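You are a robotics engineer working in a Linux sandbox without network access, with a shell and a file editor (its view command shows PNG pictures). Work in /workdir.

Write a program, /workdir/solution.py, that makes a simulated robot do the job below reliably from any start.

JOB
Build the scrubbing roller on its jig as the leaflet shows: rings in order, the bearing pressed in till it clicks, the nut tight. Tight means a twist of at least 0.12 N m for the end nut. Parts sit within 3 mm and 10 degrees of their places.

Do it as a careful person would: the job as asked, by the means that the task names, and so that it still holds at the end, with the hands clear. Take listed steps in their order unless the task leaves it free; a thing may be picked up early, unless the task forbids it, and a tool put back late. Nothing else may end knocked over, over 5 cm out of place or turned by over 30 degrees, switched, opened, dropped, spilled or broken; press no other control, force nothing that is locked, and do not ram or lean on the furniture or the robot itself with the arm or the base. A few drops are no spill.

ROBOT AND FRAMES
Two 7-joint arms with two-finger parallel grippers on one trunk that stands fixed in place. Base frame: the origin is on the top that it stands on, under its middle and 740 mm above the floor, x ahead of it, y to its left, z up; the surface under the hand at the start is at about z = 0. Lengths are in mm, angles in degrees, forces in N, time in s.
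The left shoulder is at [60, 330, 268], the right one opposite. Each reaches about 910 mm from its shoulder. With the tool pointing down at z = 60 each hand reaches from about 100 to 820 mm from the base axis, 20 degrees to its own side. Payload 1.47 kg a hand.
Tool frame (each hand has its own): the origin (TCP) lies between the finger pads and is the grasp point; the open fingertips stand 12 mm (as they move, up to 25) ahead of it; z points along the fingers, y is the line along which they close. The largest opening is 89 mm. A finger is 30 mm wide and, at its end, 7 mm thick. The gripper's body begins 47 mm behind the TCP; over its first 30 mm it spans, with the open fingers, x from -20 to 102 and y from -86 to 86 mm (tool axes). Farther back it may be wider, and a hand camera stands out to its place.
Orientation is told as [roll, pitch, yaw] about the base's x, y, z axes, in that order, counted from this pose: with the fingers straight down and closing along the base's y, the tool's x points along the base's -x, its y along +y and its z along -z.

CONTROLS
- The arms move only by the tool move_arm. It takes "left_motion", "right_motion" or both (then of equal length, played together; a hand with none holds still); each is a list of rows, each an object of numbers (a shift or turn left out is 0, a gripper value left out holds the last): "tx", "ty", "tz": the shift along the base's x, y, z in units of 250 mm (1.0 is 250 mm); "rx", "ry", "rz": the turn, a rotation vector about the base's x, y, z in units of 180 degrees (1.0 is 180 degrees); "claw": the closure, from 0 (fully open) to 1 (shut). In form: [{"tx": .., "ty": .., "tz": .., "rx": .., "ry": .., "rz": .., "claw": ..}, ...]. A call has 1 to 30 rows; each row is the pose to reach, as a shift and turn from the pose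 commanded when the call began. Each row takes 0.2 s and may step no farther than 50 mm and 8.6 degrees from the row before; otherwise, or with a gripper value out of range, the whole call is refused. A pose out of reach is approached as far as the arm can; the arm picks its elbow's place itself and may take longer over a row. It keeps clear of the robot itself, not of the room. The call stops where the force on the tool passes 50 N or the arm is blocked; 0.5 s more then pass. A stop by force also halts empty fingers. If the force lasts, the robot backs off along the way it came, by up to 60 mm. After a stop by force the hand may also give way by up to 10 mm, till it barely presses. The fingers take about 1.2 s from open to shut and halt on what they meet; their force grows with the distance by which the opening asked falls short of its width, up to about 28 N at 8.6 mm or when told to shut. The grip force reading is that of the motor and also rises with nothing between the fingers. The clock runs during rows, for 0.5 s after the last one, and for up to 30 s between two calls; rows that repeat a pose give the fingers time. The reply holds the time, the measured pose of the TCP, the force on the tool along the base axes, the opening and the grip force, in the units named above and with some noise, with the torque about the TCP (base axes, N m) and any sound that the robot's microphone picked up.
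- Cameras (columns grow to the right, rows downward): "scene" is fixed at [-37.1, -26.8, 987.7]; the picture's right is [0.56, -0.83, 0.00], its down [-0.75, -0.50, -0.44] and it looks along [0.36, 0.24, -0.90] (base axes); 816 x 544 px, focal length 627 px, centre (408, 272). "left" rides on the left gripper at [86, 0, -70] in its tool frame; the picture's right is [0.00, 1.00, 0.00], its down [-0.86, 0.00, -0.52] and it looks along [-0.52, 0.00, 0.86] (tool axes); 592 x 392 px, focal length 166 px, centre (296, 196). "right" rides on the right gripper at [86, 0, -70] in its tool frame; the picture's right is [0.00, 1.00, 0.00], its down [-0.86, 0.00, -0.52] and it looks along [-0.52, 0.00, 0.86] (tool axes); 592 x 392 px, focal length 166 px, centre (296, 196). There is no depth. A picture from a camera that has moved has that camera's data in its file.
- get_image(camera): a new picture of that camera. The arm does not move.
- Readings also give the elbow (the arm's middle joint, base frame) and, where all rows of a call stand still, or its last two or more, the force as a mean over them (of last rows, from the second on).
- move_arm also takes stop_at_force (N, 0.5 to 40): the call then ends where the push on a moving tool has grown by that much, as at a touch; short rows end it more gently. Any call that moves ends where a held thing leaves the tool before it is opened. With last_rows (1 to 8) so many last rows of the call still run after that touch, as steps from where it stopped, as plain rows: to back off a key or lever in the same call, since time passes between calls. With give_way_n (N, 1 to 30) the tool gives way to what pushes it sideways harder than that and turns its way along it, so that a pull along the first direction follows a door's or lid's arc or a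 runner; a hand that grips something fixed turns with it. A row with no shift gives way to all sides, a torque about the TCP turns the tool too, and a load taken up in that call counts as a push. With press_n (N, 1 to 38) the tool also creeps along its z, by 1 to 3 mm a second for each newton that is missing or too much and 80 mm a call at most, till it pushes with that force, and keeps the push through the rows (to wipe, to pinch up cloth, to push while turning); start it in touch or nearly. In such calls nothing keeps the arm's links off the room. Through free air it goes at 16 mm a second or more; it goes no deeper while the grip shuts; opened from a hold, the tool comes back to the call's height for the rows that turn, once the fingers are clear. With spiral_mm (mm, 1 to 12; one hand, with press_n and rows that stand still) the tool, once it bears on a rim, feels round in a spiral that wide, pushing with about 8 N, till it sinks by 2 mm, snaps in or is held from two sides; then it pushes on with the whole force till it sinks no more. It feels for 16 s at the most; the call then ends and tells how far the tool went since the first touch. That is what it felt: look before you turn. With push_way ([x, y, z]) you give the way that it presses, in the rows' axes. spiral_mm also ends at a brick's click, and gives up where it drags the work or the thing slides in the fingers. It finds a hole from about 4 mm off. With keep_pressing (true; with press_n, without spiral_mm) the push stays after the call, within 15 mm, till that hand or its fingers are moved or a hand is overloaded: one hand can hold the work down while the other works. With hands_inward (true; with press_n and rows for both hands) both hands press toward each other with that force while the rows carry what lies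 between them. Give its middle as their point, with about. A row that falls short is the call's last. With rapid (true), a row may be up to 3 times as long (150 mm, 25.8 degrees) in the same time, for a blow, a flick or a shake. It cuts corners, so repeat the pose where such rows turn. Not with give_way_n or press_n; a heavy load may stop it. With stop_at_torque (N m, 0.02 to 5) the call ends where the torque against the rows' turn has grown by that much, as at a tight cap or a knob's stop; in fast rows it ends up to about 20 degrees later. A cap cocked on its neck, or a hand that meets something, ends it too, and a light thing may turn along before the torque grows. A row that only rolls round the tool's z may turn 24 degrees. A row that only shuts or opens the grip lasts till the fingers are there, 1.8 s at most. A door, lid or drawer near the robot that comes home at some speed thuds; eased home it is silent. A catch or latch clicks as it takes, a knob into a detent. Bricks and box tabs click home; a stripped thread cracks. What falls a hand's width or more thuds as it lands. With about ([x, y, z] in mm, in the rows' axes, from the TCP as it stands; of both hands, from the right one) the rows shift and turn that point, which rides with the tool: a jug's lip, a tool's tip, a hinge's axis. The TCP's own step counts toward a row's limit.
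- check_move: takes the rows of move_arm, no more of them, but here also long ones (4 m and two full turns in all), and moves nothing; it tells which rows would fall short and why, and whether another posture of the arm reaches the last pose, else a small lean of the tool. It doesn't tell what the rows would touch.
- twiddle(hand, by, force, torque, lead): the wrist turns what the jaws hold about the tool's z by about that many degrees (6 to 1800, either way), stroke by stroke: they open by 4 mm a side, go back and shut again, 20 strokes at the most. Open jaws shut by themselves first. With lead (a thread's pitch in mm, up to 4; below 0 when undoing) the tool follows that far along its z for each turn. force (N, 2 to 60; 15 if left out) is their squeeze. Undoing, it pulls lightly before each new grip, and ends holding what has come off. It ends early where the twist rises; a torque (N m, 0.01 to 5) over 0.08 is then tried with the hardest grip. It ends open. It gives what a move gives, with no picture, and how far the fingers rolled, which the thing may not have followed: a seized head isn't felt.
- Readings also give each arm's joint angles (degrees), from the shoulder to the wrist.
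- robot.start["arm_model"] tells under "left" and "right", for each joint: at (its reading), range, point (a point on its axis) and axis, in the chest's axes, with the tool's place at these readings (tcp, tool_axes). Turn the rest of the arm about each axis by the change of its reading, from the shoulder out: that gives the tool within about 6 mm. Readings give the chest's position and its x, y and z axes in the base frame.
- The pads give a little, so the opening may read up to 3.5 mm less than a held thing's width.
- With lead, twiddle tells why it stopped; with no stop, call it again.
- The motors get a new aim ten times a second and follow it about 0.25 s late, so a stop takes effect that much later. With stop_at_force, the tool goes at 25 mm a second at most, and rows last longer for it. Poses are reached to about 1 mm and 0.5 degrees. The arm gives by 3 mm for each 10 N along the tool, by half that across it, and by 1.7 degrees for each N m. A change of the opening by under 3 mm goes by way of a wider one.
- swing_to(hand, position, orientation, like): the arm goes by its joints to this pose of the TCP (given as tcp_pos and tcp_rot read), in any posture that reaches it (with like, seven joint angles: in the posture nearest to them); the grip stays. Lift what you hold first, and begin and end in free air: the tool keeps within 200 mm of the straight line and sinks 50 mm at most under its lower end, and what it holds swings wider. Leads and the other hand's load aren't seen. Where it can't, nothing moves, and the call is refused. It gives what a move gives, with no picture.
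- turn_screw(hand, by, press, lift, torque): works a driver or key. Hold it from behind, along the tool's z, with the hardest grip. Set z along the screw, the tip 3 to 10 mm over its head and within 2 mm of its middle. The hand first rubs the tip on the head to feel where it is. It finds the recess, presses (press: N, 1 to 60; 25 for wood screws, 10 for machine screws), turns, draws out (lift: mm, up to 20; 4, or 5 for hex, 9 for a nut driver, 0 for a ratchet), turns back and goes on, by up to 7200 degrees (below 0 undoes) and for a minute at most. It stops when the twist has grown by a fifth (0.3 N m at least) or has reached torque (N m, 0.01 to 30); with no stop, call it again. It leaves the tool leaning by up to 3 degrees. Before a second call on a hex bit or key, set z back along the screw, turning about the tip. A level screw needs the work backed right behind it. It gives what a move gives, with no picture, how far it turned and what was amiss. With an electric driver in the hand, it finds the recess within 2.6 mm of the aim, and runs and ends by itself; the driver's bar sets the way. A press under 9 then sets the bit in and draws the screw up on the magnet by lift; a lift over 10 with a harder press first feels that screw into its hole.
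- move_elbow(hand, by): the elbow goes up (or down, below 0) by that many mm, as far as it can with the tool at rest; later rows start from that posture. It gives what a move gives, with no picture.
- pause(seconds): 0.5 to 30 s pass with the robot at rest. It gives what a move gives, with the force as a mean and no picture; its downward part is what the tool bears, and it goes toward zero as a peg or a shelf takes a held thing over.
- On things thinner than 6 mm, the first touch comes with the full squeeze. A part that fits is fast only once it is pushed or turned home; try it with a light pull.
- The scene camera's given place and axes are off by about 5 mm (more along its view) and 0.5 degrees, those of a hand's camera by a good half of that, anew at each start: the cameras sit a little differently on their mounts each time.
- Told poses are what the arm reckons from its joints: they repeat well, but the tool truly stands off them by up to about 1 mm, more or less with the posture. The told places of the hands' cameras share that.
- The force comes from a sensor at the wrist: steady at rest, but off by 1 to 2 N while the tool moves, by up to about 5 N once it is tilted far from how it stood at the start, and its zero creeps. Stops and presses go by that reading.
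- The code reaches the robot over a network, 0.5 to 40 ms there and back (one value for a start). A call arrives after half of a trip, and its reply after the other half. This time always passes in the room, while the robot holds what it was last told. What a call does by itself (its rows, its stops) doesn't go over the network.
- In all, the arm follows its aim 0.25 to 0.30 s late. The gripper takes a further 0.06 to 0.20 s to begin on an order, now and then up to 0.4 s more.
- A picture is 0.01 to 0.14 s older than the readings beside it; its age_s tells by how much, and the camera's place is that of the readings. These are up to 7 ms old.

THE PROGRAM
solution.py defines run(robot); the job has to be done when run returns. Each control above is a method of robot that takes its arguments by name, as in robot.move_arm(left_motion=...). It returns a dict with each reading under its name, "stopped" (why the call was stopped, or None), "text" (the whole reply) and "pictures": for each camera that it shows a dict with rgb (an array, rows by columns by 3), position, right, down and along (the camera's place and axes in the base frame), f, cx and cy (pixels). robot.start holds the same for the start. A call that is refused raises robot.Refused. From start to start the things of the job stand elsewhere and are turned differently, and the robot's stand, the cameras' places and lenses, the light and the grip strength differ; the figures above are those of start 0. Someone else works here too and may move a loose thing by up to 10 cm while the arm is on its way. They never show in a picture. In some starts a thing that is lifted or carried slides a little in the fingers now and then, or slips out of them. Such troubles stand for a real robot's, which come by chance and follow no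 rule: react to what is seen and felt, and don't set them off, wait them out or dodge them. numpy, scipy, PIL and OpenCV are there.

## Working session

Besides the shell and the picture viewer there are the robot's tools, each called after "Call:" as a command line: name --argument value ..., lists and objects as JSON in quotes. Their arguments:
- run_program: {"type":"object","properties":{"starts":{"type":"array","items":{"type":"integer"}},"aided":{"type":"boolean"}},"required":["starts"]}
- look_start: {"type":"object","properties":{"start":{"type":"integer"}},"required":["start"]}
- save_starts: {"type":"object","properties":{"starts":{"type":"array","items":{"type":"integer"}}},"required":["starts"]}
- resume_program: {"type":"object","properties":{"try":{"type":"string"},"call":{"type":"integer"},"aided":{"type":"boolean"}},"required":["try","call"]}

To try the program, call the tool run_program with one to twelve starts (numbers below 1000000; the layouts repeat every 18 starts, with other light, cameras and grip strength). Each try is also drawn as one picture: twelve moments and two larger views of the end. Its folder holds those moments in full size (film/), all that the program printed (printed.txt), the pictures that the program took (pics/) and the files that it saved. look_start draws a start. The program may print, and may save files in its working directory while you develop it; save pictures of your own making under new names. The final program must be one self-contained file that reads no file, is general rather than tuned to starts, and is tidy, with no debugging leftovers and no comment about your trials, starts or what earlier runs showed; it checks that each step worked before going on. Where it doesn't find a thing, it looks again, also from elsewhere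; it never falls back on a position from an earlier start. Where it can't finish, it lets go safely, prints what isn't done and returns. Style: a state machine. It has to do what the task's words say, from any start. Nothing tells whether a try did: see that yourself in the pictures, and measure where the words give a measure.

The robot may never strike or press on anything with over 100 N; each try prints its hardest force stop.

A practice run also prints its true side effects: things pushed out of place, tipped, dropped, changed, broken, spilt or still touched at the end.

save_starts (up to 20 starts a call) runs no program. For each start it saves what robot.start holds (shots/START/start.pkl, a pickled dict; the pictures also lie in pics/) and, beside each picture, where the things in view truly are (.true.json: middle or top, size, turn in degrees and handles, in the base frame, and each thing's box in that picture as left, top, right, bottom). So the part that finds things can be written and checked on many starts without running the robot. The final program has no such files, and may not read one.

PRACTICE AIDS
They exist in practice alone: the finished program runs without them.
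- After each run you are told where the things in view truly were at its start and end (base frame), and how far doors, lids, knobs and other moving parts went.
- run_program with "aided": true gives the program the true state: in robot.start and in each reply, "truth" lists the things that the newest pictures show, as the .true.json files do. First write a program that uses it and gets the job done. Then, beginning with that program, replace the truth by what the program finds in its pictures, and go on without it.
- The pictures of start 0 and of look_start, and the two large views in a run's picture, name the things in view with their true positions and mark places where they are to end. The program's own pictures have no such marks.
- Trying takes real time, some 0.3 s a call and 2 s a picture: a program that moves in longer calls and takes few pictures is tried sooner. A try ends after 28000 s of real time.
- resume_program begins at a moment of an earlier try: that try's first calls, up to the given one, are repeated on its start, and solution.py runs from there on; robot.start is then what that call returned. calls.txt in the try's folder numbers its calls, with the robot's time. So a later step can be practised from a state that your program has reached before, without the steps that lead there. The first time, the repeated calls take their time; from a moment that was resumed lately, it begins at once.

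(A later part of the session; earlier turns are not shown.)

```bash
cd /workdir; ls; wc -l src/*.py; cat build.sh; cat src/a_head.py; cat src/b_arm.py
```

```text
__pycache__
build.sh
dev
pics
runs
shots
solution.py
src
start0
v
  102 src/a_head.py
  238 src/b_arm.py
  387 src/c_eye.py
   27 src/c_truth.py
  605 src/d_job.py
   70 src/z_dev.py
 1429 total
#!/bin/sh
cd /workdir
python - "$1" <<'P'
import sys
fs=['a_head','b_arm','c_eye','d_job']+(['z_dev'] if sys.argv[1]=='dev' else [])
open('solution.py','w').write('\n\n\n'.join(open(f'src/{f}.py').read().strip('\n') for f in fs)+'\n')
P
python -m py_compile solution.py && wc -l solution.py
"""Builds the scrubbing roller on its jig.

The core goes on the jig's peg; eight rings, the end disc and the bearing go on
the core; the bearing is pressed till it clicks and the end nut is turned tight.
Lengths are in mm and angles in degrees, in the base frame unless said otherwise.
"""
import contextlib
import functools
import itertools
import math
from typing import NamedTuple

import cv2
import numpy as np
from scipy import ndimage, optimize
from scipy.spatial.transform import Rotation


# ---------------------------------------------------------------- the parts

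class Kind(NamedTuple):
    name: str
    colour: str
    radius: float
    height: float
    width: float  # between the jaws
    hold: float   # height of the TCP over the part's foot


CORE = Kind("roller core", "dark", 27.0, 188.0, 14.0, 155.0)
WHITE = Kind("climbing ring", "white", 29.0, 16.0, 57.5, 23.0)
BLUE = Kind("blue brush ring", "blue", 28.5, 18.0, 56.5, 23.0)
YELLOW = Kind("yellow brush ring", "yellow", 28.5, 18.0, 56.5, 23.0)
DISC = Kind("end disc", "dark", 22.5, 16.0, 44.0, 24.5)
BEARING = Kind("roller bearing", "grey", 13.0, 8.0, 26.0, 26.0)
NUT = Kind("end nut", "red", 14.0, 15.0, 27.0, 26.0)
RINGS = (WHITE, BLUE, YELLOW)

# The round edges (radius, height over the foot) by which each part is measured.
CIRCLES = {CORE: ((24.0, 20.0),),
           WHITE: ((13.6, 16.0), (29.0, 16.0)),
           BLUE: ((15.6, 18.0),),
           YELLOW: ((15.6, 18.0),),
           DISC: ((5.4, 10.5), (13.9, 16.0), (17.6, 16.0), (22.3, 8.0)),
           BEARING: ((5.2, 8.0), (7.4, 8.0), (10.8, 8.0), (13.0, 8.0)),
           NUT: ((4.0, 15.0), (6.0, 15.0), (13.4, 15.0))}

# The least likeness by colour and by edges at which a patch in a far picture counts as a part.
LEAST_LIKENESS = {CORE: (0.68, 0.17), WHITE: (0.5, 0.25), BLUE: (0.5, 0.15), YELLOW: (0.5, 0.25),
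                  DISC: (0.68, 0.22), BEARING: (0.9, 0.2), NUT: (0.5, 0.2)}

# The least match of edges at which a part counts as being on the jig when only a picture tells.
SURE_MATCH = {WHITE: 0.28, BLUE: 0.33, YELLOW: 0.33, DISC: 0.33, BEARING: 0.48, NUT: 0.42}

# The leaflet's order, with the height at which each part's foot ends.
STEPS = ((CORE, 14.0), (WHITE, 34.0), (BLUE, 50.0), (YELLOW, 68.0), (BLUE, 86.0),
         (BLUE, 104.0), (YELLOW, 122.0), (BLUE, 140.0), (WHITE, 158.0),
         (DISC, 174.0), (BEARING, 184.5), (NUT, 194.0))

PLATE_HALF, PLATE_TOP, PEG_TOP = 45.0, 14.0, 28.0
GEAR_HEIGHT = 20.0
HEX_END, SHAFT_TIP = 178.5, 202.0  # of the core on the jig
LOWEST_HOLD = 136.0  # of a held ring's foot; any lower, and the shaft would meet the palm
NUT_PITCH, NUT_TORQUE = 1.25, 0.2
LEAD_ANGLE = 1.5  # rings go on turned ahead, since tightening drags the roller back in its play
KIT_RADIUS = 540.0  # what lies farther from the jig belongs to other work

FULL_GAP = 88.8
TRAVEL_Z = 258.0
CAMERA_PLACE = (86.0, 0.0, -70.0)  # in the tool frame
WRIST_BACK, WRIST_OFFSET, WRIST_RADIUS = 247.0, 76.0, 63.0
TOOL_DOWN = np.diag([-1.0, 1.0, -1.0])
MAX_TRIES, MAX_STATES = 8, 80  # for one part
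LOOKOUTS = ((480, -20), (330, -50), (480, -55), (330, 20), (480, 25), (330, 60))  # distance, azimuth


class Setback(Exception):
    """A step went wrong in a way that another try may mend."""


class Spot(NamedTuple):
    """Where a part is: its foot's middle, and the angle of a corner of its hexagon."""
    kind: Kind
    x: float
    y: float
    z: float = 0.0
    angle: float = 0.0

    @property
    def xy(self):
        return np.array([self.x, self.y])


def wrap(angle, period=360.0):
    return (angle + period / 2) % period - period / 2


def heading(angle):
    angle = np.radians(angle)
    return np.stack([np.cos(angle), np.sin(angle)], axis=-1)


# ---------------------------------------------------------------- moving

class Pose(NamedTuple):
    """A tool pose. Yaw is not wrapped; a lean above 0 lowers the camera's side."""
    x: float
    y: float
    z: float
    yaw: float
    lean: float = 0.0

    @property
    def xy(self):
        return np.array([self.x, self.y])

    @property
    def xyz(self):
        return np.array([self.x, self.y, self.z])

    @property
    def axes(self):
        tilt = Rotation.from_euler("yz", [-self.lean, self.yaw], degrees=True)
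        return tilt.as_matrix() @ TOOL_DOWN

    def at(self, **changes):
        return self._replace(**changes)

    def raised(self, by):
        return self._replace(z=self.z + by)


class Arm:
    """One arm with its gripper, moved by absolute poses."""

    def __init__(self, robot, side):
        self.robot, self.side = robot, side
        self.sign = 1 if side == "left" else -1
        shoulder = np.add(robot.start["arm_model"][side]["point"][0], robot.start["chest position"])
        self.shoulder = shoulder[:2]
        self.reply = robot.start
        self.load = None
        self.sounds = []
        self.camera_error = np.zeros(6)
        self.resync()

    def read(self, name):
        return self.reply[f"{self.side}_{name}"]

    @property
    def gap(self):
        return self.read("finger_gap")

    def measured(self):
        turn = Rotation.from_euler("xyz", self.read("tcp_rot"), degrees=True)
        return np.array(self.read("tcp_pos"), float), turn.as_matrix() @ TOOL_DOWN

    def resync(self):
        """Takes the measured pose for the commanded one, from which rows count."""
        self.aim, self.aim_axes = self.measured()
        self.aim_readings = 1
        _, pitch, yaw = self.read("tcp_rot")
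        rough = self.azimuth(self.aim) - 180 + self.sign * self.read("joint angles")[6]
        self.pose = Pose(*self.aim, rough + wrap(yaw - rough), -pitch)

    def azimuth(self, point):
        return math.degrees(math.atan2(point[1] - self.shoulder[1], point[0] - self.shoulder[0]))

    def distance(self, point):
        return math.dist(point[:2], self.shoulder)

    def polar(self, distance, azimuth, z):
        """The pose at this place round the shoulder, with the last joint at its middle."""
        return Pose(*(self.shoulder + distance * heading(azimuth)), z, azimuth - 180)

    def route(self, goals, step=45.0, turn=8.0):
        """Poses through the goals, on arcs round the shoulder."""
        path = []
        for a, b in zip((self.pose, *goals), goals):
            first, last = (np.array([self.distance(p), self.azimuth(p), *p[2:]]) for p in (a, b))
            change = last - first
            arc = max(first[0], last[0]) * math.radians(change[1])
            count = math.ceil(max(math.hypot(change[0], arc, change[2]) / step,
                                  math.hypot(*change[3:]) / turn, 1))
            for k in range(1, count + 1):
                distance, azimuth, *rest = first + change * k / count
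                path.append(Pose(*(self.shoulder + distance * heading(azimuth)), *rest))
        return path

    def rows(self, path, wound=False):
        """The path as rows. Wound rows count a turn on past 180 degrees, as check_move wants it."""
        rows, last = [], np.zeros(3)
        for pose in path:
            shift = (pose.xyz - self.aim) / 250
            turn = Rotation.from_matrix(pose.axes @ self.aim_axes.T).as_rotvec() / math.pi
            if wound and math.dist(turn, last) > 1:
                turn *= 1 - 2 / np.linalg.norm(turn)
            rows.append(dict(zip(("tx", "ty", "tz", "rx", "ry", "rz"), map(float, (*shift, *turn)))))
            last = turn
        return rows

    def can(self, *goals):
        routes = (self.route(goals, step, 0.25 * step) for step in (100, 160, 250, 400))
        path = next((path for path in routes if len(path) <= 30), goals)
        reply = self.robot.check_move(**{f"{self.side}_motion": self.rows(path, wound=True)})
        return "fall short" not in reply["text"]

    def call(self, control, **arguments):
        self.reply = control(**arguments)
        self.sounds += [line for line in self.reply["text"].splitlines() if line.startswith("heard")]

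    def play(self, path, **options):
        """Runs a path in one call; tells whether its end was reached."""
        self.call(self.robot.move_arm, **{f"{self.side}_motion": self.rows(path)}, **options)
        goal = path[-1]
        xyz, axes = self.measured()
        error = Rotation.from_matrix(axes @ goal.axes.T)
        reached = (not self.reply["stopped"] and "press_n" not in options
                   and math.dist(xyz, goal.xyz) < 3.0 and error.magnitude() < 0.03)
        if reached:
            # Each arrival scatters a little; the running mean finds the commanded pose.
            self.aim_readings = min(self.aim_readings + 1, 8)
            self.aim = goal.xyz + (xyz - goal.xyz) / self.aim_readings
            self.aim_axes = Rotation.from_rotvec(error.as_rotvec() / self.aim_readings).as_matrix() @ goal.axes
            self.pose = goal
        else:
            self.resync()
        self.check_load()
        return reached

    def follow(self, goal, step, **options):
        path = self.route([goal], step)
        return all(self.play(path[k:k + 28], **options) for k in range(0, len(path), 28))

    def go(self, goal, step=45.0):
        """Moves through free air."""
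        if not self.follow(goal, step) and (self.reply["stopped"] or not self.follow(goal, step)):
            raise Setback(f"the {self.side} arm did not get where it was sent")

    def feel(self, goal, step=5.0, force=4.0):
        """Moves slowly and stops at a touch; tells whether the goal was reached."""
        return self.follow(goal, step, stop_at_force=force)

    def press(self, force, by=0.0, turn=2.0, **options):
        """Presses down with this force while the hand turns by that much, at most 30 steps of turn."""
        self.play(self.route([self.pose.at(yaw=self.pose.yaw + by)], turn=turn), press_n=force, **options)

    def grip(self, gap):
        self.call(self.robot.move_arm, **{f"{self.side}_motion": [{"claw": max(1 - gap / FULL_GAP, 0.0)}]})

    def release(self, gap):
        self.load = None
        self.grip(gap)

    def check_load(self):
        if self.load is None:
            return
        if "left the tool" in (self.reply["stopped"] or "") or self.gap < self.load.width - 5:
            kind, self.load = self.load, None
            raise Setback(f"the {kind.name} slipped out of the hand")

    def rise(self):
        if self.pose.z < TRAVEL_Z - 5:
            self.go(self.pose.at(z=TRAVEL_Z))

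    def park(self):
        rest = self.polar(330, 70 * self.sign, 330)
        if math.dist(self.pose.xyz, rest.xyz) > 10:
            self.rise()
            self.go(rest)

    def look(self):
        picture = self.robot.get_image(camera=self.side)["pictures"][self.side]
        return View(picture, self.camera_error, on_hand=True)


# ---------------------------------------------------------------- keeping clear

def finger_reach(gap):
    """How far the fingertips stand ahead of the TCP."""
    return 25.0 - 13.0 * ((gap - 14.0) / 75.0) ** 2


def open_gap(kind):
    return 44.0 if kind is CORE else kind.width + 22.0


@functools.lru_cache
def hand_points(gap):
    """Points that fill the hand, in the tool frame."""
    half = gap / 2
    boxes = (((-15, 15), (half, half + 8), (-12, finger_reach(gap))),  # finger
             ((-15, 15), (half, half + 22), (-30, -12)),               # knuckle
             ((-15, 15), (40, 60 + 0.3 * gap), (-77, -30)),            # linkage
             ((-24, 24), (0, 52), (-80, -47)),                         # palm
             ((-40, 40), (0, 52), (-150, -80)),                        # body
             ((-58, -40), (0, 18), (-125, -80)),                       # plug
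             ((24, 105), (0, 14), (-100, -56)),                        # camera
             ((-50, 50), (0, 50), (-230, -150)))                       # wrist
    points = np.array([point for box in boxes for point in itertools.product(
        *(np.linspace(low, high, math.ceil((high - low) / 18) + 1) for low, high in box))])
    return np.vstack([points, points * [1, -1, 1]])


def forearm_points(arm, pose):
    """Points along the forearm, from the wrist joint, which stands off the tool's axis toward the elbow."""
    back = -pose.axes[:, 2]
    neck = pose.xyz + WRIST_BACK * back
    elbow = np.append(0.65 * arm.shoulder + 0.35 * neck[:2], 520)
    aside = elbow - neck - ((elbow - neck) @ back) * back
    return np.linspace(neck + WRIST_OFFSET * aside / np.linalg.norm(aside), elbow, 10)


def clearance(points, posts, walls):
    """The least distance of the points from the walls and from upright posts (x, y, radius, top)."""
    posts = np.array(posts)
    sideways = np.linalg.norm(points[:, None, :2] - posts[:, :2], axis=2) - posts[:, 2]
    from_posts = np.maximum(sideways, points[:, 2:] - posts[:, 3]).min()
    return min(from_posts, walls.distance(points).min())


def grasp_pose(spot, yaw, lean):
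    """The pose that takes a part. A leaning hand takes it near the pads' lower corner."""
    kind = spot.kind
    if kind is CORE or not lean:
        return Pose(spot.x, spot.y, spot.z + kind.hold, yaw, lean)
    reach = finger_reach(kind.width)
    axes = Pose(0, 0, 0, yaw, lean).axes
    corner = axes @ [math.copysign(15.0, lean), 0, reach]
    contact = axes @ [math.copysign(7.0, lean), 0, reach - 4]
    return Pose(*(spot.xy - contact[:2]), spot.z + kind.hold - reach - corner[2], yaw, lean)


def overreach(arm, pose):
    """How far the wrist would be outside the ring round its shoulder, or too near the other shoulder."""
    wrist = pose.xyz - WRIST_BACK * pose.axes[:, 2]
    distance = arm.distance(wrist)
    return max(205 - distance, distance - 660, 190 - arm.distance(wrist * [1, -1, 1]), 0)
```

```bash
cd /workdir; grep -n -i "leant" runs/022_start49/dev.txt | cut -c1-900; cat dev/brief.sh; cat src/z_dev.py
```

```text
302:    430 r [242.9, 108.7, 22.8] [0.1, -0.1, -111.4] F [0.3, -0.1, 0.3] gap 78.5 {'stop_at_force': 5} ['the right forearm leant on something, up to 5 N']
#!/bin/sh
# brief.sh run : the notable lines of a dev log
grep -n -E "^Setback|^Giv|Error|Trace|search|set_aside|grope|inspect|recover|left the tool|fit_|start_nut|press_n|check: |pic#.*\[\(|check  |snap|FAULT|crack|twist" $1/dev.txt | cut -c1-${2:-170} | sed 's/the force on the tool changed.*//'


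# ---- development logging
import json as _json, time as _time
class _Spy:
    def __init__(s,robot): s.r=robot; s.start=robot.start; s.Refused=robot.Refused; s.log=[]; s.state=''; s.last=robot.start; s.job=None; s.t0=_time.time()
    def __getattr__(s,n):
        f=getattr(s.r,n)
        def g(**k):
            if _time.time()-s.t0>LIMIT: raise RuntimeError('wall clock guard')
            j=s.job; key=[a for a in k if a.endswith('_motion')]
            hit=n=='move_arm' and j.arm.load and 'claw' not in k[key[0]][0] and s.faults.get(j.step)
            if hit and s.state.startswith(hit[0]):
                if hit[1]>0: s.faults[j.step]=(hit[0],hit[1]-1,hit[2]); hit=None
            else: hit=None
            if hit:
                del s.faults[j.step]; rows=k[key[0]]; k[key[0]]=rows[:max(1,int(len(rows)*hit[2]))]
                f(**k); f(**{key[0]:[{'claw':1-(j.arm.load.width+9)/88.8}]}); r=dict(f(**{key[0]:[{'claw':1.0}]})); r['stopped']='left the tool'
                print('    FAULT injected',hit,flush=True)
            else: r=f(**k)
            if n=='get_image':
                c=k['camera']
                j=s.job; a=j.arm
                e=dict(cam=c,state=s.state,step=j.step,truth=r.get('truth'),tcp=s.last.get(c+'_tcp_pos'),rot=s.last.get(c+'_tcp_rot'),gap=s.last.get(c+'_finger_gap'),load=a.load.name if a.load else None,t=s.last['time_s'],jig=None if j.jig is None else list(map(float,j.jig[1:])),target=None if j.target is None else list(map(float,j.target[1:])))
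                s.log.append(e)
                x=''
                if a.load and r.get('truth'):
                    p,A=a.measured()
                    x=[(np.round(A.T@(np.array(t['centre'])-p),1).tolist(),t['tilt'],round(wrap(t['yaw']-e['rot'][2],60))) for t in r['truth'] if t['name']==a.load.name and math.dist(t['centre'],p)<90]
                print(f"    pic#{len(s.log)-1} {c}",x)
            elif n=='check_move':
                if 'fall short' in r['text']: print('    check:',r['text'][:260])
            else:
                s.last=r; side=k.get('hand') or ('left' if 'left_motion' in k else 'right' if 'right_motion' in k else s.job.arm.side)
                ex=[l[:110] for l in r['text'].split('\n') if not l.startswith(('left','right','chest','time_s','stops so','hardest'))]
                o={a:b for a,b in k.items() if 'motion' not in a and a!='hand'}
                print(f"    {r['time_s']:.0f} {side[0]}",r[side+'_tcp_pos'],r[side+'_tcp_rot'],'F',r[side+'_ft_force'],'gap',r[side+'_finger_gap'],o or '',ex or '')
            return r
        return g
def _stand(job):
    arm=job.arm; kind=job.kind; sp=job.target; yaw=arm.azimuth(sp.xy)
    yaw=arm.pose.yaw
    g=Pose(*sp.xy,kind.height/2+9,yaw,-50); g=g.at(x=g.x-8*g.axes[0,2],y=g.y-8*g.axes[1,2],z=max(g.z+8,27))
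    arm.rise(); arm.go(g.at(z=150)); arm.feel(g); arm.grip(0); arm.go(g.at(z=150)); arm.go(g.at(z=150,lean=32)); arm.feel(g.at(z=15,lean=32),step=3)
    arm.grip(open_gap(kind)); arm.feel(arm.pose.raised(80)); arm.go(arm.pose.at(z=TRAVEL_Z,lean=0)); job.forget(sp)
    raise Setback('STOOD it up')
def run(robot):
    import sys; out=sys.stdout; sys.stdout=open('dev.txt','w',buffering=1)
    try: _run(robot)
    finally:
        sys.stdout=out
        L=[l[:90] for l in open('dev.txt') if l.startswith(('Setb','Giv','The roller is'))]; print(''.join(L[-12:]))
def _run(robot):
    spy=_Spy(robot); job=spy.job=Job(spy); t0=_time.time()
    import random,os; R=random.Random(str(robot.start['left_tcp_pos'])+str(robot.start['right_tcp_pos'])); print(os.getcwd())
    spy.faults={i:R.choice([('carry',0,R.random()),('carry',1,R.random()),('carry',1,1.0),('fit',0,1.0),('fit',1,R.random()*0.5)]) for i in range(12) if R.random()<FAULT_P[i]}
    if 11 in spy.faults and spy.faults[11][0]=='fit': spy.faults[11]=('start',0,1.0)
    print(spy.faults)
    for name in [n for n in vars(Job) if n in STATES]:
        def w(name=name,f=getattr(job,name)):
            if name=='find' and job.step and job.states==0+1 and EXTRA:
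                spy.state='inspect'; job.step-=1; job.arm.look(); job.step+=1
            if name=='take' and job.step in STAND and not job.grasp.lean and 330<job.arm.distance(job.target.xy)<520 and job.room(job.grasp,80,job.target)>15:
                STAND.remove(job.step); print('STAND'); _stand(job)
            spy.state=name; print(f"[{job.step}] {name}", job.kind.name if name=='find' else '', np.round(job.target[1:],1).tolist() if name in('approach','take') and job.target else np.round([*job.held[1:],*job.axis],1).tolist() if name.startswith(('fit','start')) else '', f'(real {_time.time()-t0:.0f}s)' if name in('check','finish') else ''); return f()
        setattr(job,name,w)
    try: job.run()
    finally: _json.dump(spy.log,open('log.json','w'))
LIMIT=9000; EXTRA=False; FAULT_P=[0]*12; STAND=[]
STATES='study tip_over choose grope survey calibrate find search approach close_in take set_aside carry line_up fit_core fit_ring fit_disc fit_bearing press_bearing start_nut tighten check recover finish regrip inspect let_go'.split()
```

```bash
cd /workdir; cat src/d_job.py
```

```text
# ---------------------------------------------------------------- the job

def misses(spacing):
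    """Offsets at which to try a fit: the middle, then two circles round it."""
    return [np.zeros(2), *(spacing * heading(angle) for angle in range(0, 360, 60)),
            *(1.8 * spacing * heading(angle) for angle in range(30, 390, 60))]


def leeway(kind):
    """How far from its seat a picture may show a part that sits on it."""
    return 6.0 if kind in RINGS else 3.0


class Job:
    """The state machine. Each state is a method that returns the next state."""

    def __init__(self, robot):
        self.robot = robot
        self.arms = [Arm(robot, "left"), Arm(robot, "right")]
        self.overview = None  # the fixed camera's first picture
        self.scene_error = np.zeros(6)
        self.jig = None
        self.pegs = {}        # the jig's place as each arm's own camera and joints have it
        self.walls = None
        self.spots = []       # loose parts
        self.begin(0)

    def begin(self, step):
        self.step = step
        self.tries = self.states = 0
        self.target = self.grasp = self.held = self.axis = None
        self.picked = False
        self.bad_grasps, self.bad_spots = [], []
        for arm in self.arms:
            arm.sounds.clear()

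    @property
    def kind(self):
        return STEPS[self.step][0]

    @property
    def seat(self):
        return STEPS[self.step][1]

    @property
    def release_height(self):
        """How far down the shaft a ring is taken; from there it slides to its seat."""
        return max(self.seat + 1, LOWEST_HOLD)

    @property
    def peg(self):
        return self.pegs[self.arm.side]

    def run(self):
        state = self.survey
        while state:
            self.states += 1
            try:
                state = state()
            except (Setback, self.robot.Refused) as trouble:
                print(f"Setback: {trouble}.")
                self.tries += 1
                state = self.recover
            if state and (self.tries >= MAX_TRIES or self.states >= MAX_STATES):
                state = self.give_up()

    # ---- what is where

    def use(self, arm):
        """Makes this the working arm and gets the other out of its way."""
        for other in self.arms:
            if other is not arm:
                other.park()
        self.arm = arm

    def views(self):
        """Pictures of the work: from the fixed camera, then from the hands at several places."""
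        for arm in self.arms:
            arm.park()
        yield View(self.robot.get_image(camera="scene")["pictures"]["scene"], self.scene_error, on_hand=False)
        for arm in sorted(self.arms, key=lambda arm: arm is not self.arm):
            self.use(arm)
            for distance, azimuth in LOOKOUTS:
                arm.go(arm.polar(distance, azimuth * arm.sign, 300))
                yield arm.look()

    def chart(self):
        self.walls = Walls(self.overview, self.jig)
        self.spots = find_parts(self.overview, self.jig, self.seat)

    def note(self, view):
        """Enters the loose parts that a picture shows, and strikes out those that are gone."""
        seen = find_parts(view, self.jig, self.seat)
        self.spots = seen + [old for old in self.spots if not shows_bare_mat(view, old)
                             and all(math.dist(old.xy, new.xy) > 30 for new in seen)]
        return seen

    def forget(self, spot):
        self.spots = [other for other in self.spots if math.dist(other.xy, spot.xy) > 25]

    def doubts(self, spot):
        """How often a closer look has failed to confirm a part at this place."""
        return sum(math.dist(bad.xy, spot.xy) < 20 for bad in self.bad_spots)

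    def candidates(self):
        """The loose parts of the kind that is next, the most promising first."""
        return sorted((spot for spot in self.spots if spot.kind is self.kind),
                      key=lambda spot: (self.doubts(spot), math.dist(spot.xy, self.jig.xy)))

    def posts(self, but=None):
        """The obstacles as upright cylinders."""
        posts = [(0, 0, 48, 135), (-35, 0, 20, 999)]  # the camera mast
        posts += [(*arm.shoulder, 66, 999) for arm in self.arms]
        posts += [(*(self.jig.xy + 45 * heading(self.jig.angle + corner)), 20, PLATE_TOP)
                  for corner in range(45, 360, 90)]
        posts += [(*lug, 12, PLATE_TOP) for lug in lugs(self.jig)]
        posts += [(*self.jig.xy, 48, PLATE_TOP), (*self.jig.xy, 9, PEG_TOP)]
        if self.step:
            posts += [(*self.jig.xy, 29, self.seat), (*self.jig.xy, 14, SHAFT_TIP)]
        for spot in self.spots:
            if but is None or math.dist(spot.xy, but.xy) > 25:
                posts.append((*spot.xy, spot.kind.radius, min(spot.kind.height, GEAR_HEIGHT)))
                posts.append((*spot.xy, 9, spot.kind.height))
        return posts

    def room(self, pose, gap, but=None):
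        return clearance(pose.xyz + hand_points(gap) @ pose.axes.T, self.posts(but), self.walls)

    def forearm_clear(self, arm, pose):
        """Whether the wrist and forearm, whose touch the robot does not feel, miss the core."""
        posts = [post for post in self.posts() if post[3] <= SHAFT_TIP]
        return clearance(forearm_points(arm, pose), posts, self.walls) > WRIST_RADIUS

    def serves_jig(self, arm):
        return not overreach(arm, Pose(*self.jig.xy, TRAVEL_Z, 0))

    def plan_grasp(self, spot):
        """Picks the arm and the pose that take a part with the most room, upright if that will do."""
        options = []
        leans = (0,) if spot.kind is CORE else (0, 14, -14, 22, -22, 30, -30)
        for arm, twist, lean in itertools.product(self.arms, range(-150, 151, 15), leans):
            pose = grasp_pose(spot, arm.azimuth(spot.xy) - 180 + twist, lean)
            if overreach(arm, pose) > 40 or (spot.kind is CORE and abs(twist) > 105) or not self.forearm_clear(arm, pose):
                continue
            cost = (3 * max(22 - self.room(pose, open_gap(spot.kind), spot), 0)
                    + 3 * overreach(arm, pose) + 0.03 * abs(twist) + 0.02 * arm.distance(spot.xy)
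                    + (30 + abs(lean)) * bool(lean) + 40 * (not self.serves_jig(arm))
                    + 6 * (arm is not self.arm))
            cost += sum(80 for side, bad in self.bad_grasps if side == arm.side and bad.lean == lean
                        and math.dist(bad.xy, pose.xy) < 25 and abs(bad.yaw - pose.yaw) < 35)
            options.append((cost, arm, pose))
        for _, arm, pose in sorted(options, key=lambda option: option[0])[:60]:
            self.use(arm)
            if arm.can(pose.at(z=TRAVEL_Z), pose.raised(60), pose):
                return pose
        self.bad_spots.append(spot)
        raise Setback(f"no hand reaches the {spot.kind.name}")

    def plan_put_down(self):
        """A clear place on the mat from which an upright hand can bring the held part to the jig, and the pose there."""
        arm, kind, lean = self.arm, self.kind, self.grasp.lean

        def handy(xy):
            return (math.hypot(*xy) > 200 and math.dist(xy, self.jig.xy) > 165 and arm.distance(xy) < 620
                    and all(other.distance(xy) > 240 for other in self.arms)
                    and any(self.serves_jig(other) and other.distance(xy) < 620 for other in self.arms))

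        def cost(xy):
            doubtful = [(*spot.xy, kind.radius, GEAR_HEIGHT) for spot in self.bad_spots]
            room = clearance(np.array([[*xy, 0.0]]), self.posts() + doubtful, self.walls)
            return 10 * max(kind.radius + 55 - room, 0) + math.dist(xy, arm.pose.xy)

        places = level_grid((140, self.jig.x + 110), (self.jig.y - 400, self.jig.y + 401), 20, 0).reshape(-1, 3)
        for xy in sorted(filter(handy, places[:, :2]), key=cost)[:20]:
            spot = Spot(kind, *xy)
            poses = [grasp_pose(spot, arm.azimuth(xy) - 180 + twist, lean) for twist in range(-150, 151, 15)]
            pose = max(poses, key=lambda pose: min(self.room(pose, open_gap(kind)), 20)
                       - overreach(arm, pose) - 0.02 * abs(pose.yaw - arm.pose.yaw)
                       - 100 * (not self.forearm_clear(arm, pose)))
            if self.forearm_clear(arm, pose) and arm.can(pose.at(z=TRAVEL_Z), pose):
                return spot, pose
        raise Setback(f"there is no room to put the {kind.name} down")

    # ---- states: getting ready

    def survey(self):
        for view in self.views():
            if not view.on_hand:
                self.overview = view
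            self.jig = find_jig(view)
            if self.jig:
                self.chart()
                return self.find
        raise Setback("the jig is not to be seen")

    def calibrate(self):
        """Looks at the jig from several sides, which fixes both its place and the camera's."""
        arm, gap = self.arm, 60.0
        arm.grip(gap)
        views = []
        for twists in (range(-150, -89, 15), range(-30, 31, 15), range(90, 151, 15)):
            ahead = arm.azimuth(self.jig.xy) - 180
            pose = max((Pose(*self.jig.xy, 75.0, ahead + twist) for twist in twists),
                       key=lambda pose: min(self.room(pose, gap), 40) - 0.01 * abs(pose.yaw - ahead - twists[2]))
            arm.go(pose.at(z=TRAVEL_Z))
            views.append(arm.look())
            if len(views) == 1 and not self.pegs:
                self.align_overview(find_jig(views[0]))
            self.note(views[-1])
            if self.room(pose, gap) > 15:
                if arm.feel(pose, step=10, force=6):
                    views.append(arm.look())
                arm.rise()
        arm.camera_error, self.jig = fit_camera(views, self.jig)
        self.pegs[arm.side] = self.jig
        return self.find

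    def align_overview(self, jig):
        """Shifts the fixed camera so that it has the jig where a hand's camera has it."""
        if jig and math.dist(jig.xy, self.jig.xy) < 50:
            self.scene_error[:3] += np.append(jig.xy - self.jig.xy, 0) @ self.overview.told_axes
            self.overview.mend(self.scene_error)
            self.jig = jig
            self.chart()

    def find(self):
        spots = self.candidates()
        if not spots or self.doubts(spots[0]):
            return self.search
        return self.choose

    def search(self):
        """Looks round for the part that is next; failing one that lies flat, for one on its rim."""
        standing = []
        for view in self.views():
            if any(spot.kind is self.kind and not self.doubts(spot) for spot in self.note(view)):
                return self.choose
            if view.on_hand:
                standing += find_on_rim(view, Spot(self.kind, *view.position[:2]), reach=200)
        standing = [spot for spot in standing if 80 < math.dist(spot.xy, self.jig.xy) < KIT_RADIUS
                    and clearance(np.array([spot[1:4]]), self.posts(), self.walls) > 0]
        self.spots += standing
        self.bad_spots += standing
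        if not self.candidates():
            raise Setback(f"no {self.kind.name} is to be seen")
        return self.choose

    def choose(self):
        for arm in sorted(self.arms, key=lambda arm: arm.distance(self.jig.xy)):
            if self.serves_jig(arm) and arm.side not in self.pegs:
                self.use(arm)
                return self.calibrate
        self.target = self.candidates()[0]
        return self.approach

    # ---- states: taking a part

    def approach(self):
        planned = self.target
        self.grasp = self.plan_grasp(planned)
        arm = self.arm
        arm.grip(open_gap(self.kind))
        arm.go(self.grasp.at(z=TRAVEL_Z))
        self.forget(planned)
        view = arm.look()
        near = [spot for spot in self.note(view) if math.dist(spot.xy, planned.xy) < 40]
        seen = [spot for spot in near if spot.kind is self.kind]
        self.target = min(seen, key=lambda spot: math.dist(spot.xy, planned.xy), default=planned)
        if math.dist(self.target.xy, planned.xy) > 9:
            return self.approach
        if not seen and (near or shows_bare_mat(view, planned)):
            self.bad_spots.append(planned)
            raise Setback(f"the {self.kind.name} is no longer where it was")
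        if self.doubts(self.target) and self.kind is not CORE:
            return self.study
        return self.close_in

    def move_in(self, height):
        """Brings the open hand in line with the target, then to this height over the grasp."""
        arm = self.arm
        self.grasp = grasp_pose(self.target, self.grasp.yaw, self.grasp.lean)
        goal = self.grasp.raised(height)
        off = math.dist(goal.xy, arm.pose.xy) > 3 or abs(goal.yaw - arm.pose.yaw) > 3
        if (off and not arm.feel(goal.at(z=arm.pose.z))) or not arm.feel(goal, step=10, force=5):
            self.bad_grasps.append((arm.side, self.grasp))
            raise Setback(f"the hand met something on its way to the {self.kind.name}")

    def look_closely(self):
        """Measures the target; tells whether the hand is in line with it."""
        spot = measure_part(self.arm.look(), self.target, reach=14)
        if spot is None:
            self.bad_spots.append(self.target)
            raise Setback(f"the {self.kind.name} is not under the hand")
        shift = math.dist(spot.xy, self.target.xy)
        turn = wrap(spot.angle - self.grasp.yaw, 60) if spot.kind is CORE else 0.0  # the jaws take its flats
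        self.target, self.grasp = spot, self.grasp.at(yaw=self.grasp.yaw + turn)
        return shift < 3 and abs(turn) < 3

    def close_in(self):
        """Comes down over the part, looking again before the last move and before the jaws shut."""
        self.move_in(70 if self.kind is CORE else 40 + 1.5 * max(self.grasp.lean, 0))
        self.look_closely()
        for _ in range(3):
            self.move_in(0)
            if self.grasp.lean or self.look_closely():
                break
        return self.take

    def study(self):
        """Looks from straight above at a part that does not lie flat on the mat."""
        arm = self.arm
        camera_shift = arm.pose.axes[:2] @ CAMERA_PLACE
        above = Pose(*(self.target.xy - camera_shift), *arm.pose[2:])
        if arm.can(above):
            arm.go(above)
        view = arm.look()
        standing = find_on_rim(view, self.target, reach=65)
        if standing:
            self.target = standing[0]
            return self.tip_over
        if shows_bare_mat(view, self.target):
            raise Setback(f"the {self.kind.name} is no longer where it was")
        arm.go(self.grasp.at(z=TRAVEL_Z))
        return self.grope

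    def tip_over(self):
        """Lays a part that stands on its rim flat, by a push of the shut fingers high up on its face."""
        arm, spot, kind = self.arm, self.target, self.kind
        z = 1.4 * kind.radius + finger_reach(0)
        pushes = [[Pose(*(spot.xy + side * shift * heading(spot.angle)), z, arm.azimuth(spot.xy) - 180 + twist)
                   for shift in (-kind.height / 2 - 30, kind.radius)]
                  for side in (-1, 1) for twist in range(-90, 91, 45)]
        start, end = max(pushes, key=lambda push: min(self.room(pose, 0.0, spot) for pose in push))
        arm.grip(0.0)
        arm.go(start.at(z=TRAVEL_Z))
        if arm.feel(start, step=10):
            arm.feel(end)
        arm.rise()
        arm.grip(open_gap(kind))
        self.bad_spots.clear()
        self.note(arm.look())
        return self.find

    def grope(self):
        """Takes a part that lies askew by feel, to lay it down properly."""
        arm = self.arm
        self.move_in(30)
        if not arm.feel(self.grasp):
            arm.feel(arm.pose.raised(2))
        self.shut(slack=6)
        return self.set_aside

    def shut(self, slack):
        arm, kind = self.arm, self.kind
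        arm.grip(0.0)
        if abs(arm.gap - kind.width) > slack:
            raise Setback(f"the jaws did not close well on the {kind.name}")
        arm.load, self.picked = kind, True
        self.forget(self.target)

    def take(self):
        self.shut(slack=3.5)
        return self.set_aside if self.grasp.lean or self.arm.side not in self.pegs else self.carry

    def set_aside(self):
        """Puts the held part down in a clear place, to be taken afresh."""
        arm = self.arm
        arm.rise()
        spot, pose = self.plan_put_down()
        arm.go(pose.at(z=TRAVEL_Z))
        arm.feel(pose.raised(25), step=10)
        arm.feel(pose.raised(-3), step=3)
        arm.release(open_gap(self.kind))
        self.picked = False
        arm.rise()
        self.spots.append(spot)
        self.target = spot
        return self.approach

    # ---- states: fitting a part

    def carry(self):
        arm, kind, peg = self.arm, self.kind, self.peg
        yaw = arm.azimuth(peg.xy) - 180
        if kind is NUT:
            yaw += 120  # leaves the wrist room to start the thread
        else:
            corner = 0.0 if kind is CORE else self.target.angle - arm.pose.yaw
            yaw += wrap(peg.angle + 30 - corner - yaw, 60)
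        z, step = (CORE.hold + PEG_TOP + 15, 10) if kind is CORE else (TRAVEL_Z, 22)
        arm.go(arm.pose.at(z=z), step)
        arm.go(Pose(*peg.xy, z, yaw), step)
        return self.line_up

    def line_up(self):
        """Looks how the part sits in the hand and where the shaft's tip is."""
        arm, kind = self.arm, self.kind
        xyz, axes = arm.measured()
        view = arm.look()
        spot = measure_part(view, Spot(kind, *xyz[:2], xyz[2] - kind.hold), reach=9)
        if spot is None or math.dist(spot.xy, xyz[:2]) > (3 if kind is NUT else 4.5) + self.tries:
            raise Setback(f"the {kind.name} has shifted in the hand")
        offset = axes[:2, :2].T @ (spot.xy - xyz[:2])
        if kind is CORE:
            offset /= 2  # its gear is far from the camera, so the picture gets half the weight
        self.held = Spot(kind, *offset, angle=spot.angle - arm.read("tcp_rot")[2])
        self.axis = find_tip(view, self.peg) if kind in (BEARING, NUT) else self.peg.xy
        if kind in RINGS:
            return self.fit_ring
        return {CORE: self.fit_core, DISC: self.fit_disc, BEARING: self.fit_bearing, NUT: self.start_nut}[kind]

    def aim_held(self, foot, yaw, miss=(0.0, 0.0)):
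        """The pose that has the held part on the jig's axis with its foot at this height."""
        offset = Pose(0, 0, 0, yaw).axes[:2, :2] @ self.held.xy
        return Pose(*(self.axis + miss - offset), foot + self.kind.hold, yaw)

    @property
    def foot(self):
        return self.arm.pose.z - self.kind.hold

    def lower(self, entry, foot, yaw, spacing, step):
        """Lowers the held part over the shaft's tip, trying places round it if it lands on the rim."""
        arm = self.arm
        for miss in misses(spacing):
            arm.feel(self.aim_held(entry + 6, yaw, miss))
            arm.feel(self.aim_held(foot, yaw, miss), step)
            if self.foot < entry - 7:
                return
            arm.go(arm.pose.raised(8))
        raise Setback(f"the {self.kind.name} does not go over the shaft")

    def turn_till_it_sinks(self):
        """Presses lightly and turns till the hexagons meet."""
        arm = self.arm
        top = arm.pose.z
        for _ in range(13):
            arm.press(4, by=6, stop_at_torque=0.12)
            if arm.reply["stopped"]:
                arm.press(4, by=-4)
                return
            if arm.pose.z < top - 2.5:
                arm.press(4, by=2, stop_at_torque=0.12)
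                return
        raise Setback(f"the {self.kind.name} does not find the hexagon")

    def fit_core(self):
        arm = self.arm
        arm.feel(self.aim_held(PEG_TOP + 6, arm.pose.yaw))
        arm.feel(self.aim_held(self.seat - 8, arm.pose.yaw), step=3)
        if self.foot > self.seat + 8:
            self.turn_till_it_sinks()
            arm.feel(arm.pose.raised(-20), step=3)
        arm.release(open_gap(CORE))
        arm.rise()
        return self.check

    def feel_core(self):
        """The height of the foot of the core on the jig, by a touch on its tip; None if it is not there."""
        arm = self.arm
        tip = Pose(*self.peg.xy, SHAFT_TIP + finger_reach(0), arm.pose.yaw)
        arm.go(tip.at(z=TRAVEL_Z))
        arm.grip(0.0)
        missed = arm.feel(tip.raised(-10), step=2, force=3)
        foot = self.seat + arm.pose.z - tip.z
        arm.rise()
        arm.grip(open_gap(CORE))
        return None if missed else foot

    def fit_ring(self):
        arm, kind = self.arm, self.kind
        yaw = arm.pose.yaw + wrap(self.peg.angle + 30 + LEAD_ANGLE - self.held.angle - arm.pose.yaw, 60)
        self.lower(SHAFT_TIP, self.release_height, yaw, spacing=3.0, step=3)
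        if self.foot > HEX_END - 8:
            self.turn_till_it_sinks()
            arm.feel(arm.pose.at(z=self.release_height + kind.hold))
        arm.release(open_gap(kind))
        return self.check

    def fit_disc(self):
        arm = self.arm
        self.lower(SHAFT_TIP - 4, self.seat - 3, arm.pose.yaw, spacing=2.0, step=2)
        if self.foot > self.seat + 2:
            self.turn_till_it_sinks()
        arm.release(open_gap(DISC))
        return self.check

    def fit_bearing(self):
        arm = self.arm
        self.lower(SHAFT_TIP, self.seat, arm.pose.yaw, spacing=1.4, step=1.5)
        arm.release(open_gap(BEARING))
        return self.press_bearing

    def press_bearing(self):
        """Presses with the fingertips, one on each side of the shaft, ever harder till the click."""
        arm, gap = self.arm, 15.0
        above = Pose(*self.peg.xy, SHAFT_TIP + finger_reach(gap) + 3, arm.pose.yaw)
        arm.go(above)
        arm.grip(gap)
        arm.feel(above.raised(-20), step=2)
        for force in (10, 14, 19, 25, 32, None):
            if any("snap" in sound or "click" in sound for sound in arm.sounds):
                arm.go(arm.pose.raised(30))
                arm.grip(open_gap(BEARING))
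                return self.check
            if force:
                arm.press(force)
        raise Setback("the bearing did not click")

    def start_nut(self):
        arm = self.arm
        arm.feel(self.aim_held(SHAFT_TIP + 5, arm.pose.yaw))
        arm.feel(self.aim_held(SHAFT_TIP - 8, arm.pose.yaw), step=1.5)
        arm.load = None  # from here on it hangs on the thread and must not be lifted
        arm.press(3, by=-230, turn=8, stop_at_torque=0.1)
        return self.tighten

    def tighten(self):
        arm = self.arm
        for _ in range(4):
            arm.call(self.robot.twiddle, hand=arm.side, by=900, force=15, lead=NUT_PITCH, torque=NUT_TORQUE)
            arm.resync()
            if any("crack" in sound for sound in arm.sounds):
                print("The thread has cracked.")
                return self.give_up
            if "torque asked for" in arm.reply["text"]:
                return self.check
            if "nothing" in arm.reply["text"]:
                break
        raise Setback("the nut did not come tight")

    def check(self):
        """Makes sure that the part sits where it belongs."""
        arm, kind = self.arm, self.kind
        foot = self.feel_core() if kind is CORE else height_on_jig(arm.look(), kind, self.peg, self.seat, 0.2)
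        if foot is None or abs(foot - self.seat) > leeway(kind):
            raise Setback(f"the {kind.name} does not sit in its place")
        print(f"The {kind.name} is in place.")
        arm.rise()
        if self.step + 1 == len(STEPS):
            return self.finish
        self.begin(self.step + 1)
        return self.find

    # ---- states: trouble and the end

    def recover(self):
        arm = self.arm
        if arm.load:
            return self.set_aside
        arm.grip(open_gap(self.kind))
        arm.rise()
        if self.jig is None:
            return self.survey
        if self.picked and arm.side in self.pegs and math.dist(arm.pose.xy, self.jig.xy) < 120:
            return self.inspect
        self.picked = False
        self.note(arm.look())
        return self.find

    def inspect(self):
        """Finds out whether a part that left the hand near the jig is on it, and goes on from there."""
        arm, kind, peg = self.arm, self.kind, self.peg
        yaw = arm.azimuth(peg.xy) - 180 + (0, 60, -60)[self.tries % 3]
        arm.go(Pose(*peg.xy, TRAVEL_Z, yaw))
        view = arm.look()
        self.note(view)
        if kind is CORE:
            foot = self.feel_core()
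        else:
            foot = height_on_jig(view, kind, peg, self.seat, 0.4 if kind in RINGS else SURE_MATCH[kind])
        if kind in RINGS and (foot is None or foot < self.release_height + leeway(kind)):
            arm.feel(Pose(*peg.xy, self.release_height + kind.hold, yaw))
            foot = height_on_jig(arm.look(), kind, peg, self.seat, SURE_MATCH[kind])
        if foot is None:
            self.picked = False
            arm.rise()
            return self.find
        if kind is BEARING and foot < self.seat + 10:
            return self.press_bearing
        if kind is not NUT and (foot < self.seat + leeway(kind) or (kind in RINGS and foot < LOWEST_HOLD)):
            return self.check
        self.target = Spot(kind, *peg.xy, foot)
        self.grasp = grasp_pose(self.target, yaw, 0.0)
        if kind is not NUT:
            return self.grope
        self.move_in(0)
        return self.tighten

    def finish(self):
        for arm in self.arms:
            arm.park()
        print("The roller is built: rings in order, bearing clicked in, nut tight.")

    def give_up(self):
        """Lays down what is held, takes the hands away and tells what is left to do."""
        arm = self.arm
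        for action in (lambda: arm.load and self.set_aside(), lambda: arm.load or arm.grip(open_gap(self.kind)), arm.park):
            with contextlib.suppress(Setback, self.robot.Refused):
                action()
        print("Giving up. Not done:", ", ".join(kind.name for kind, _ in STEPS[self.step:]))


def run(robot):
    Job(robot).run()
```

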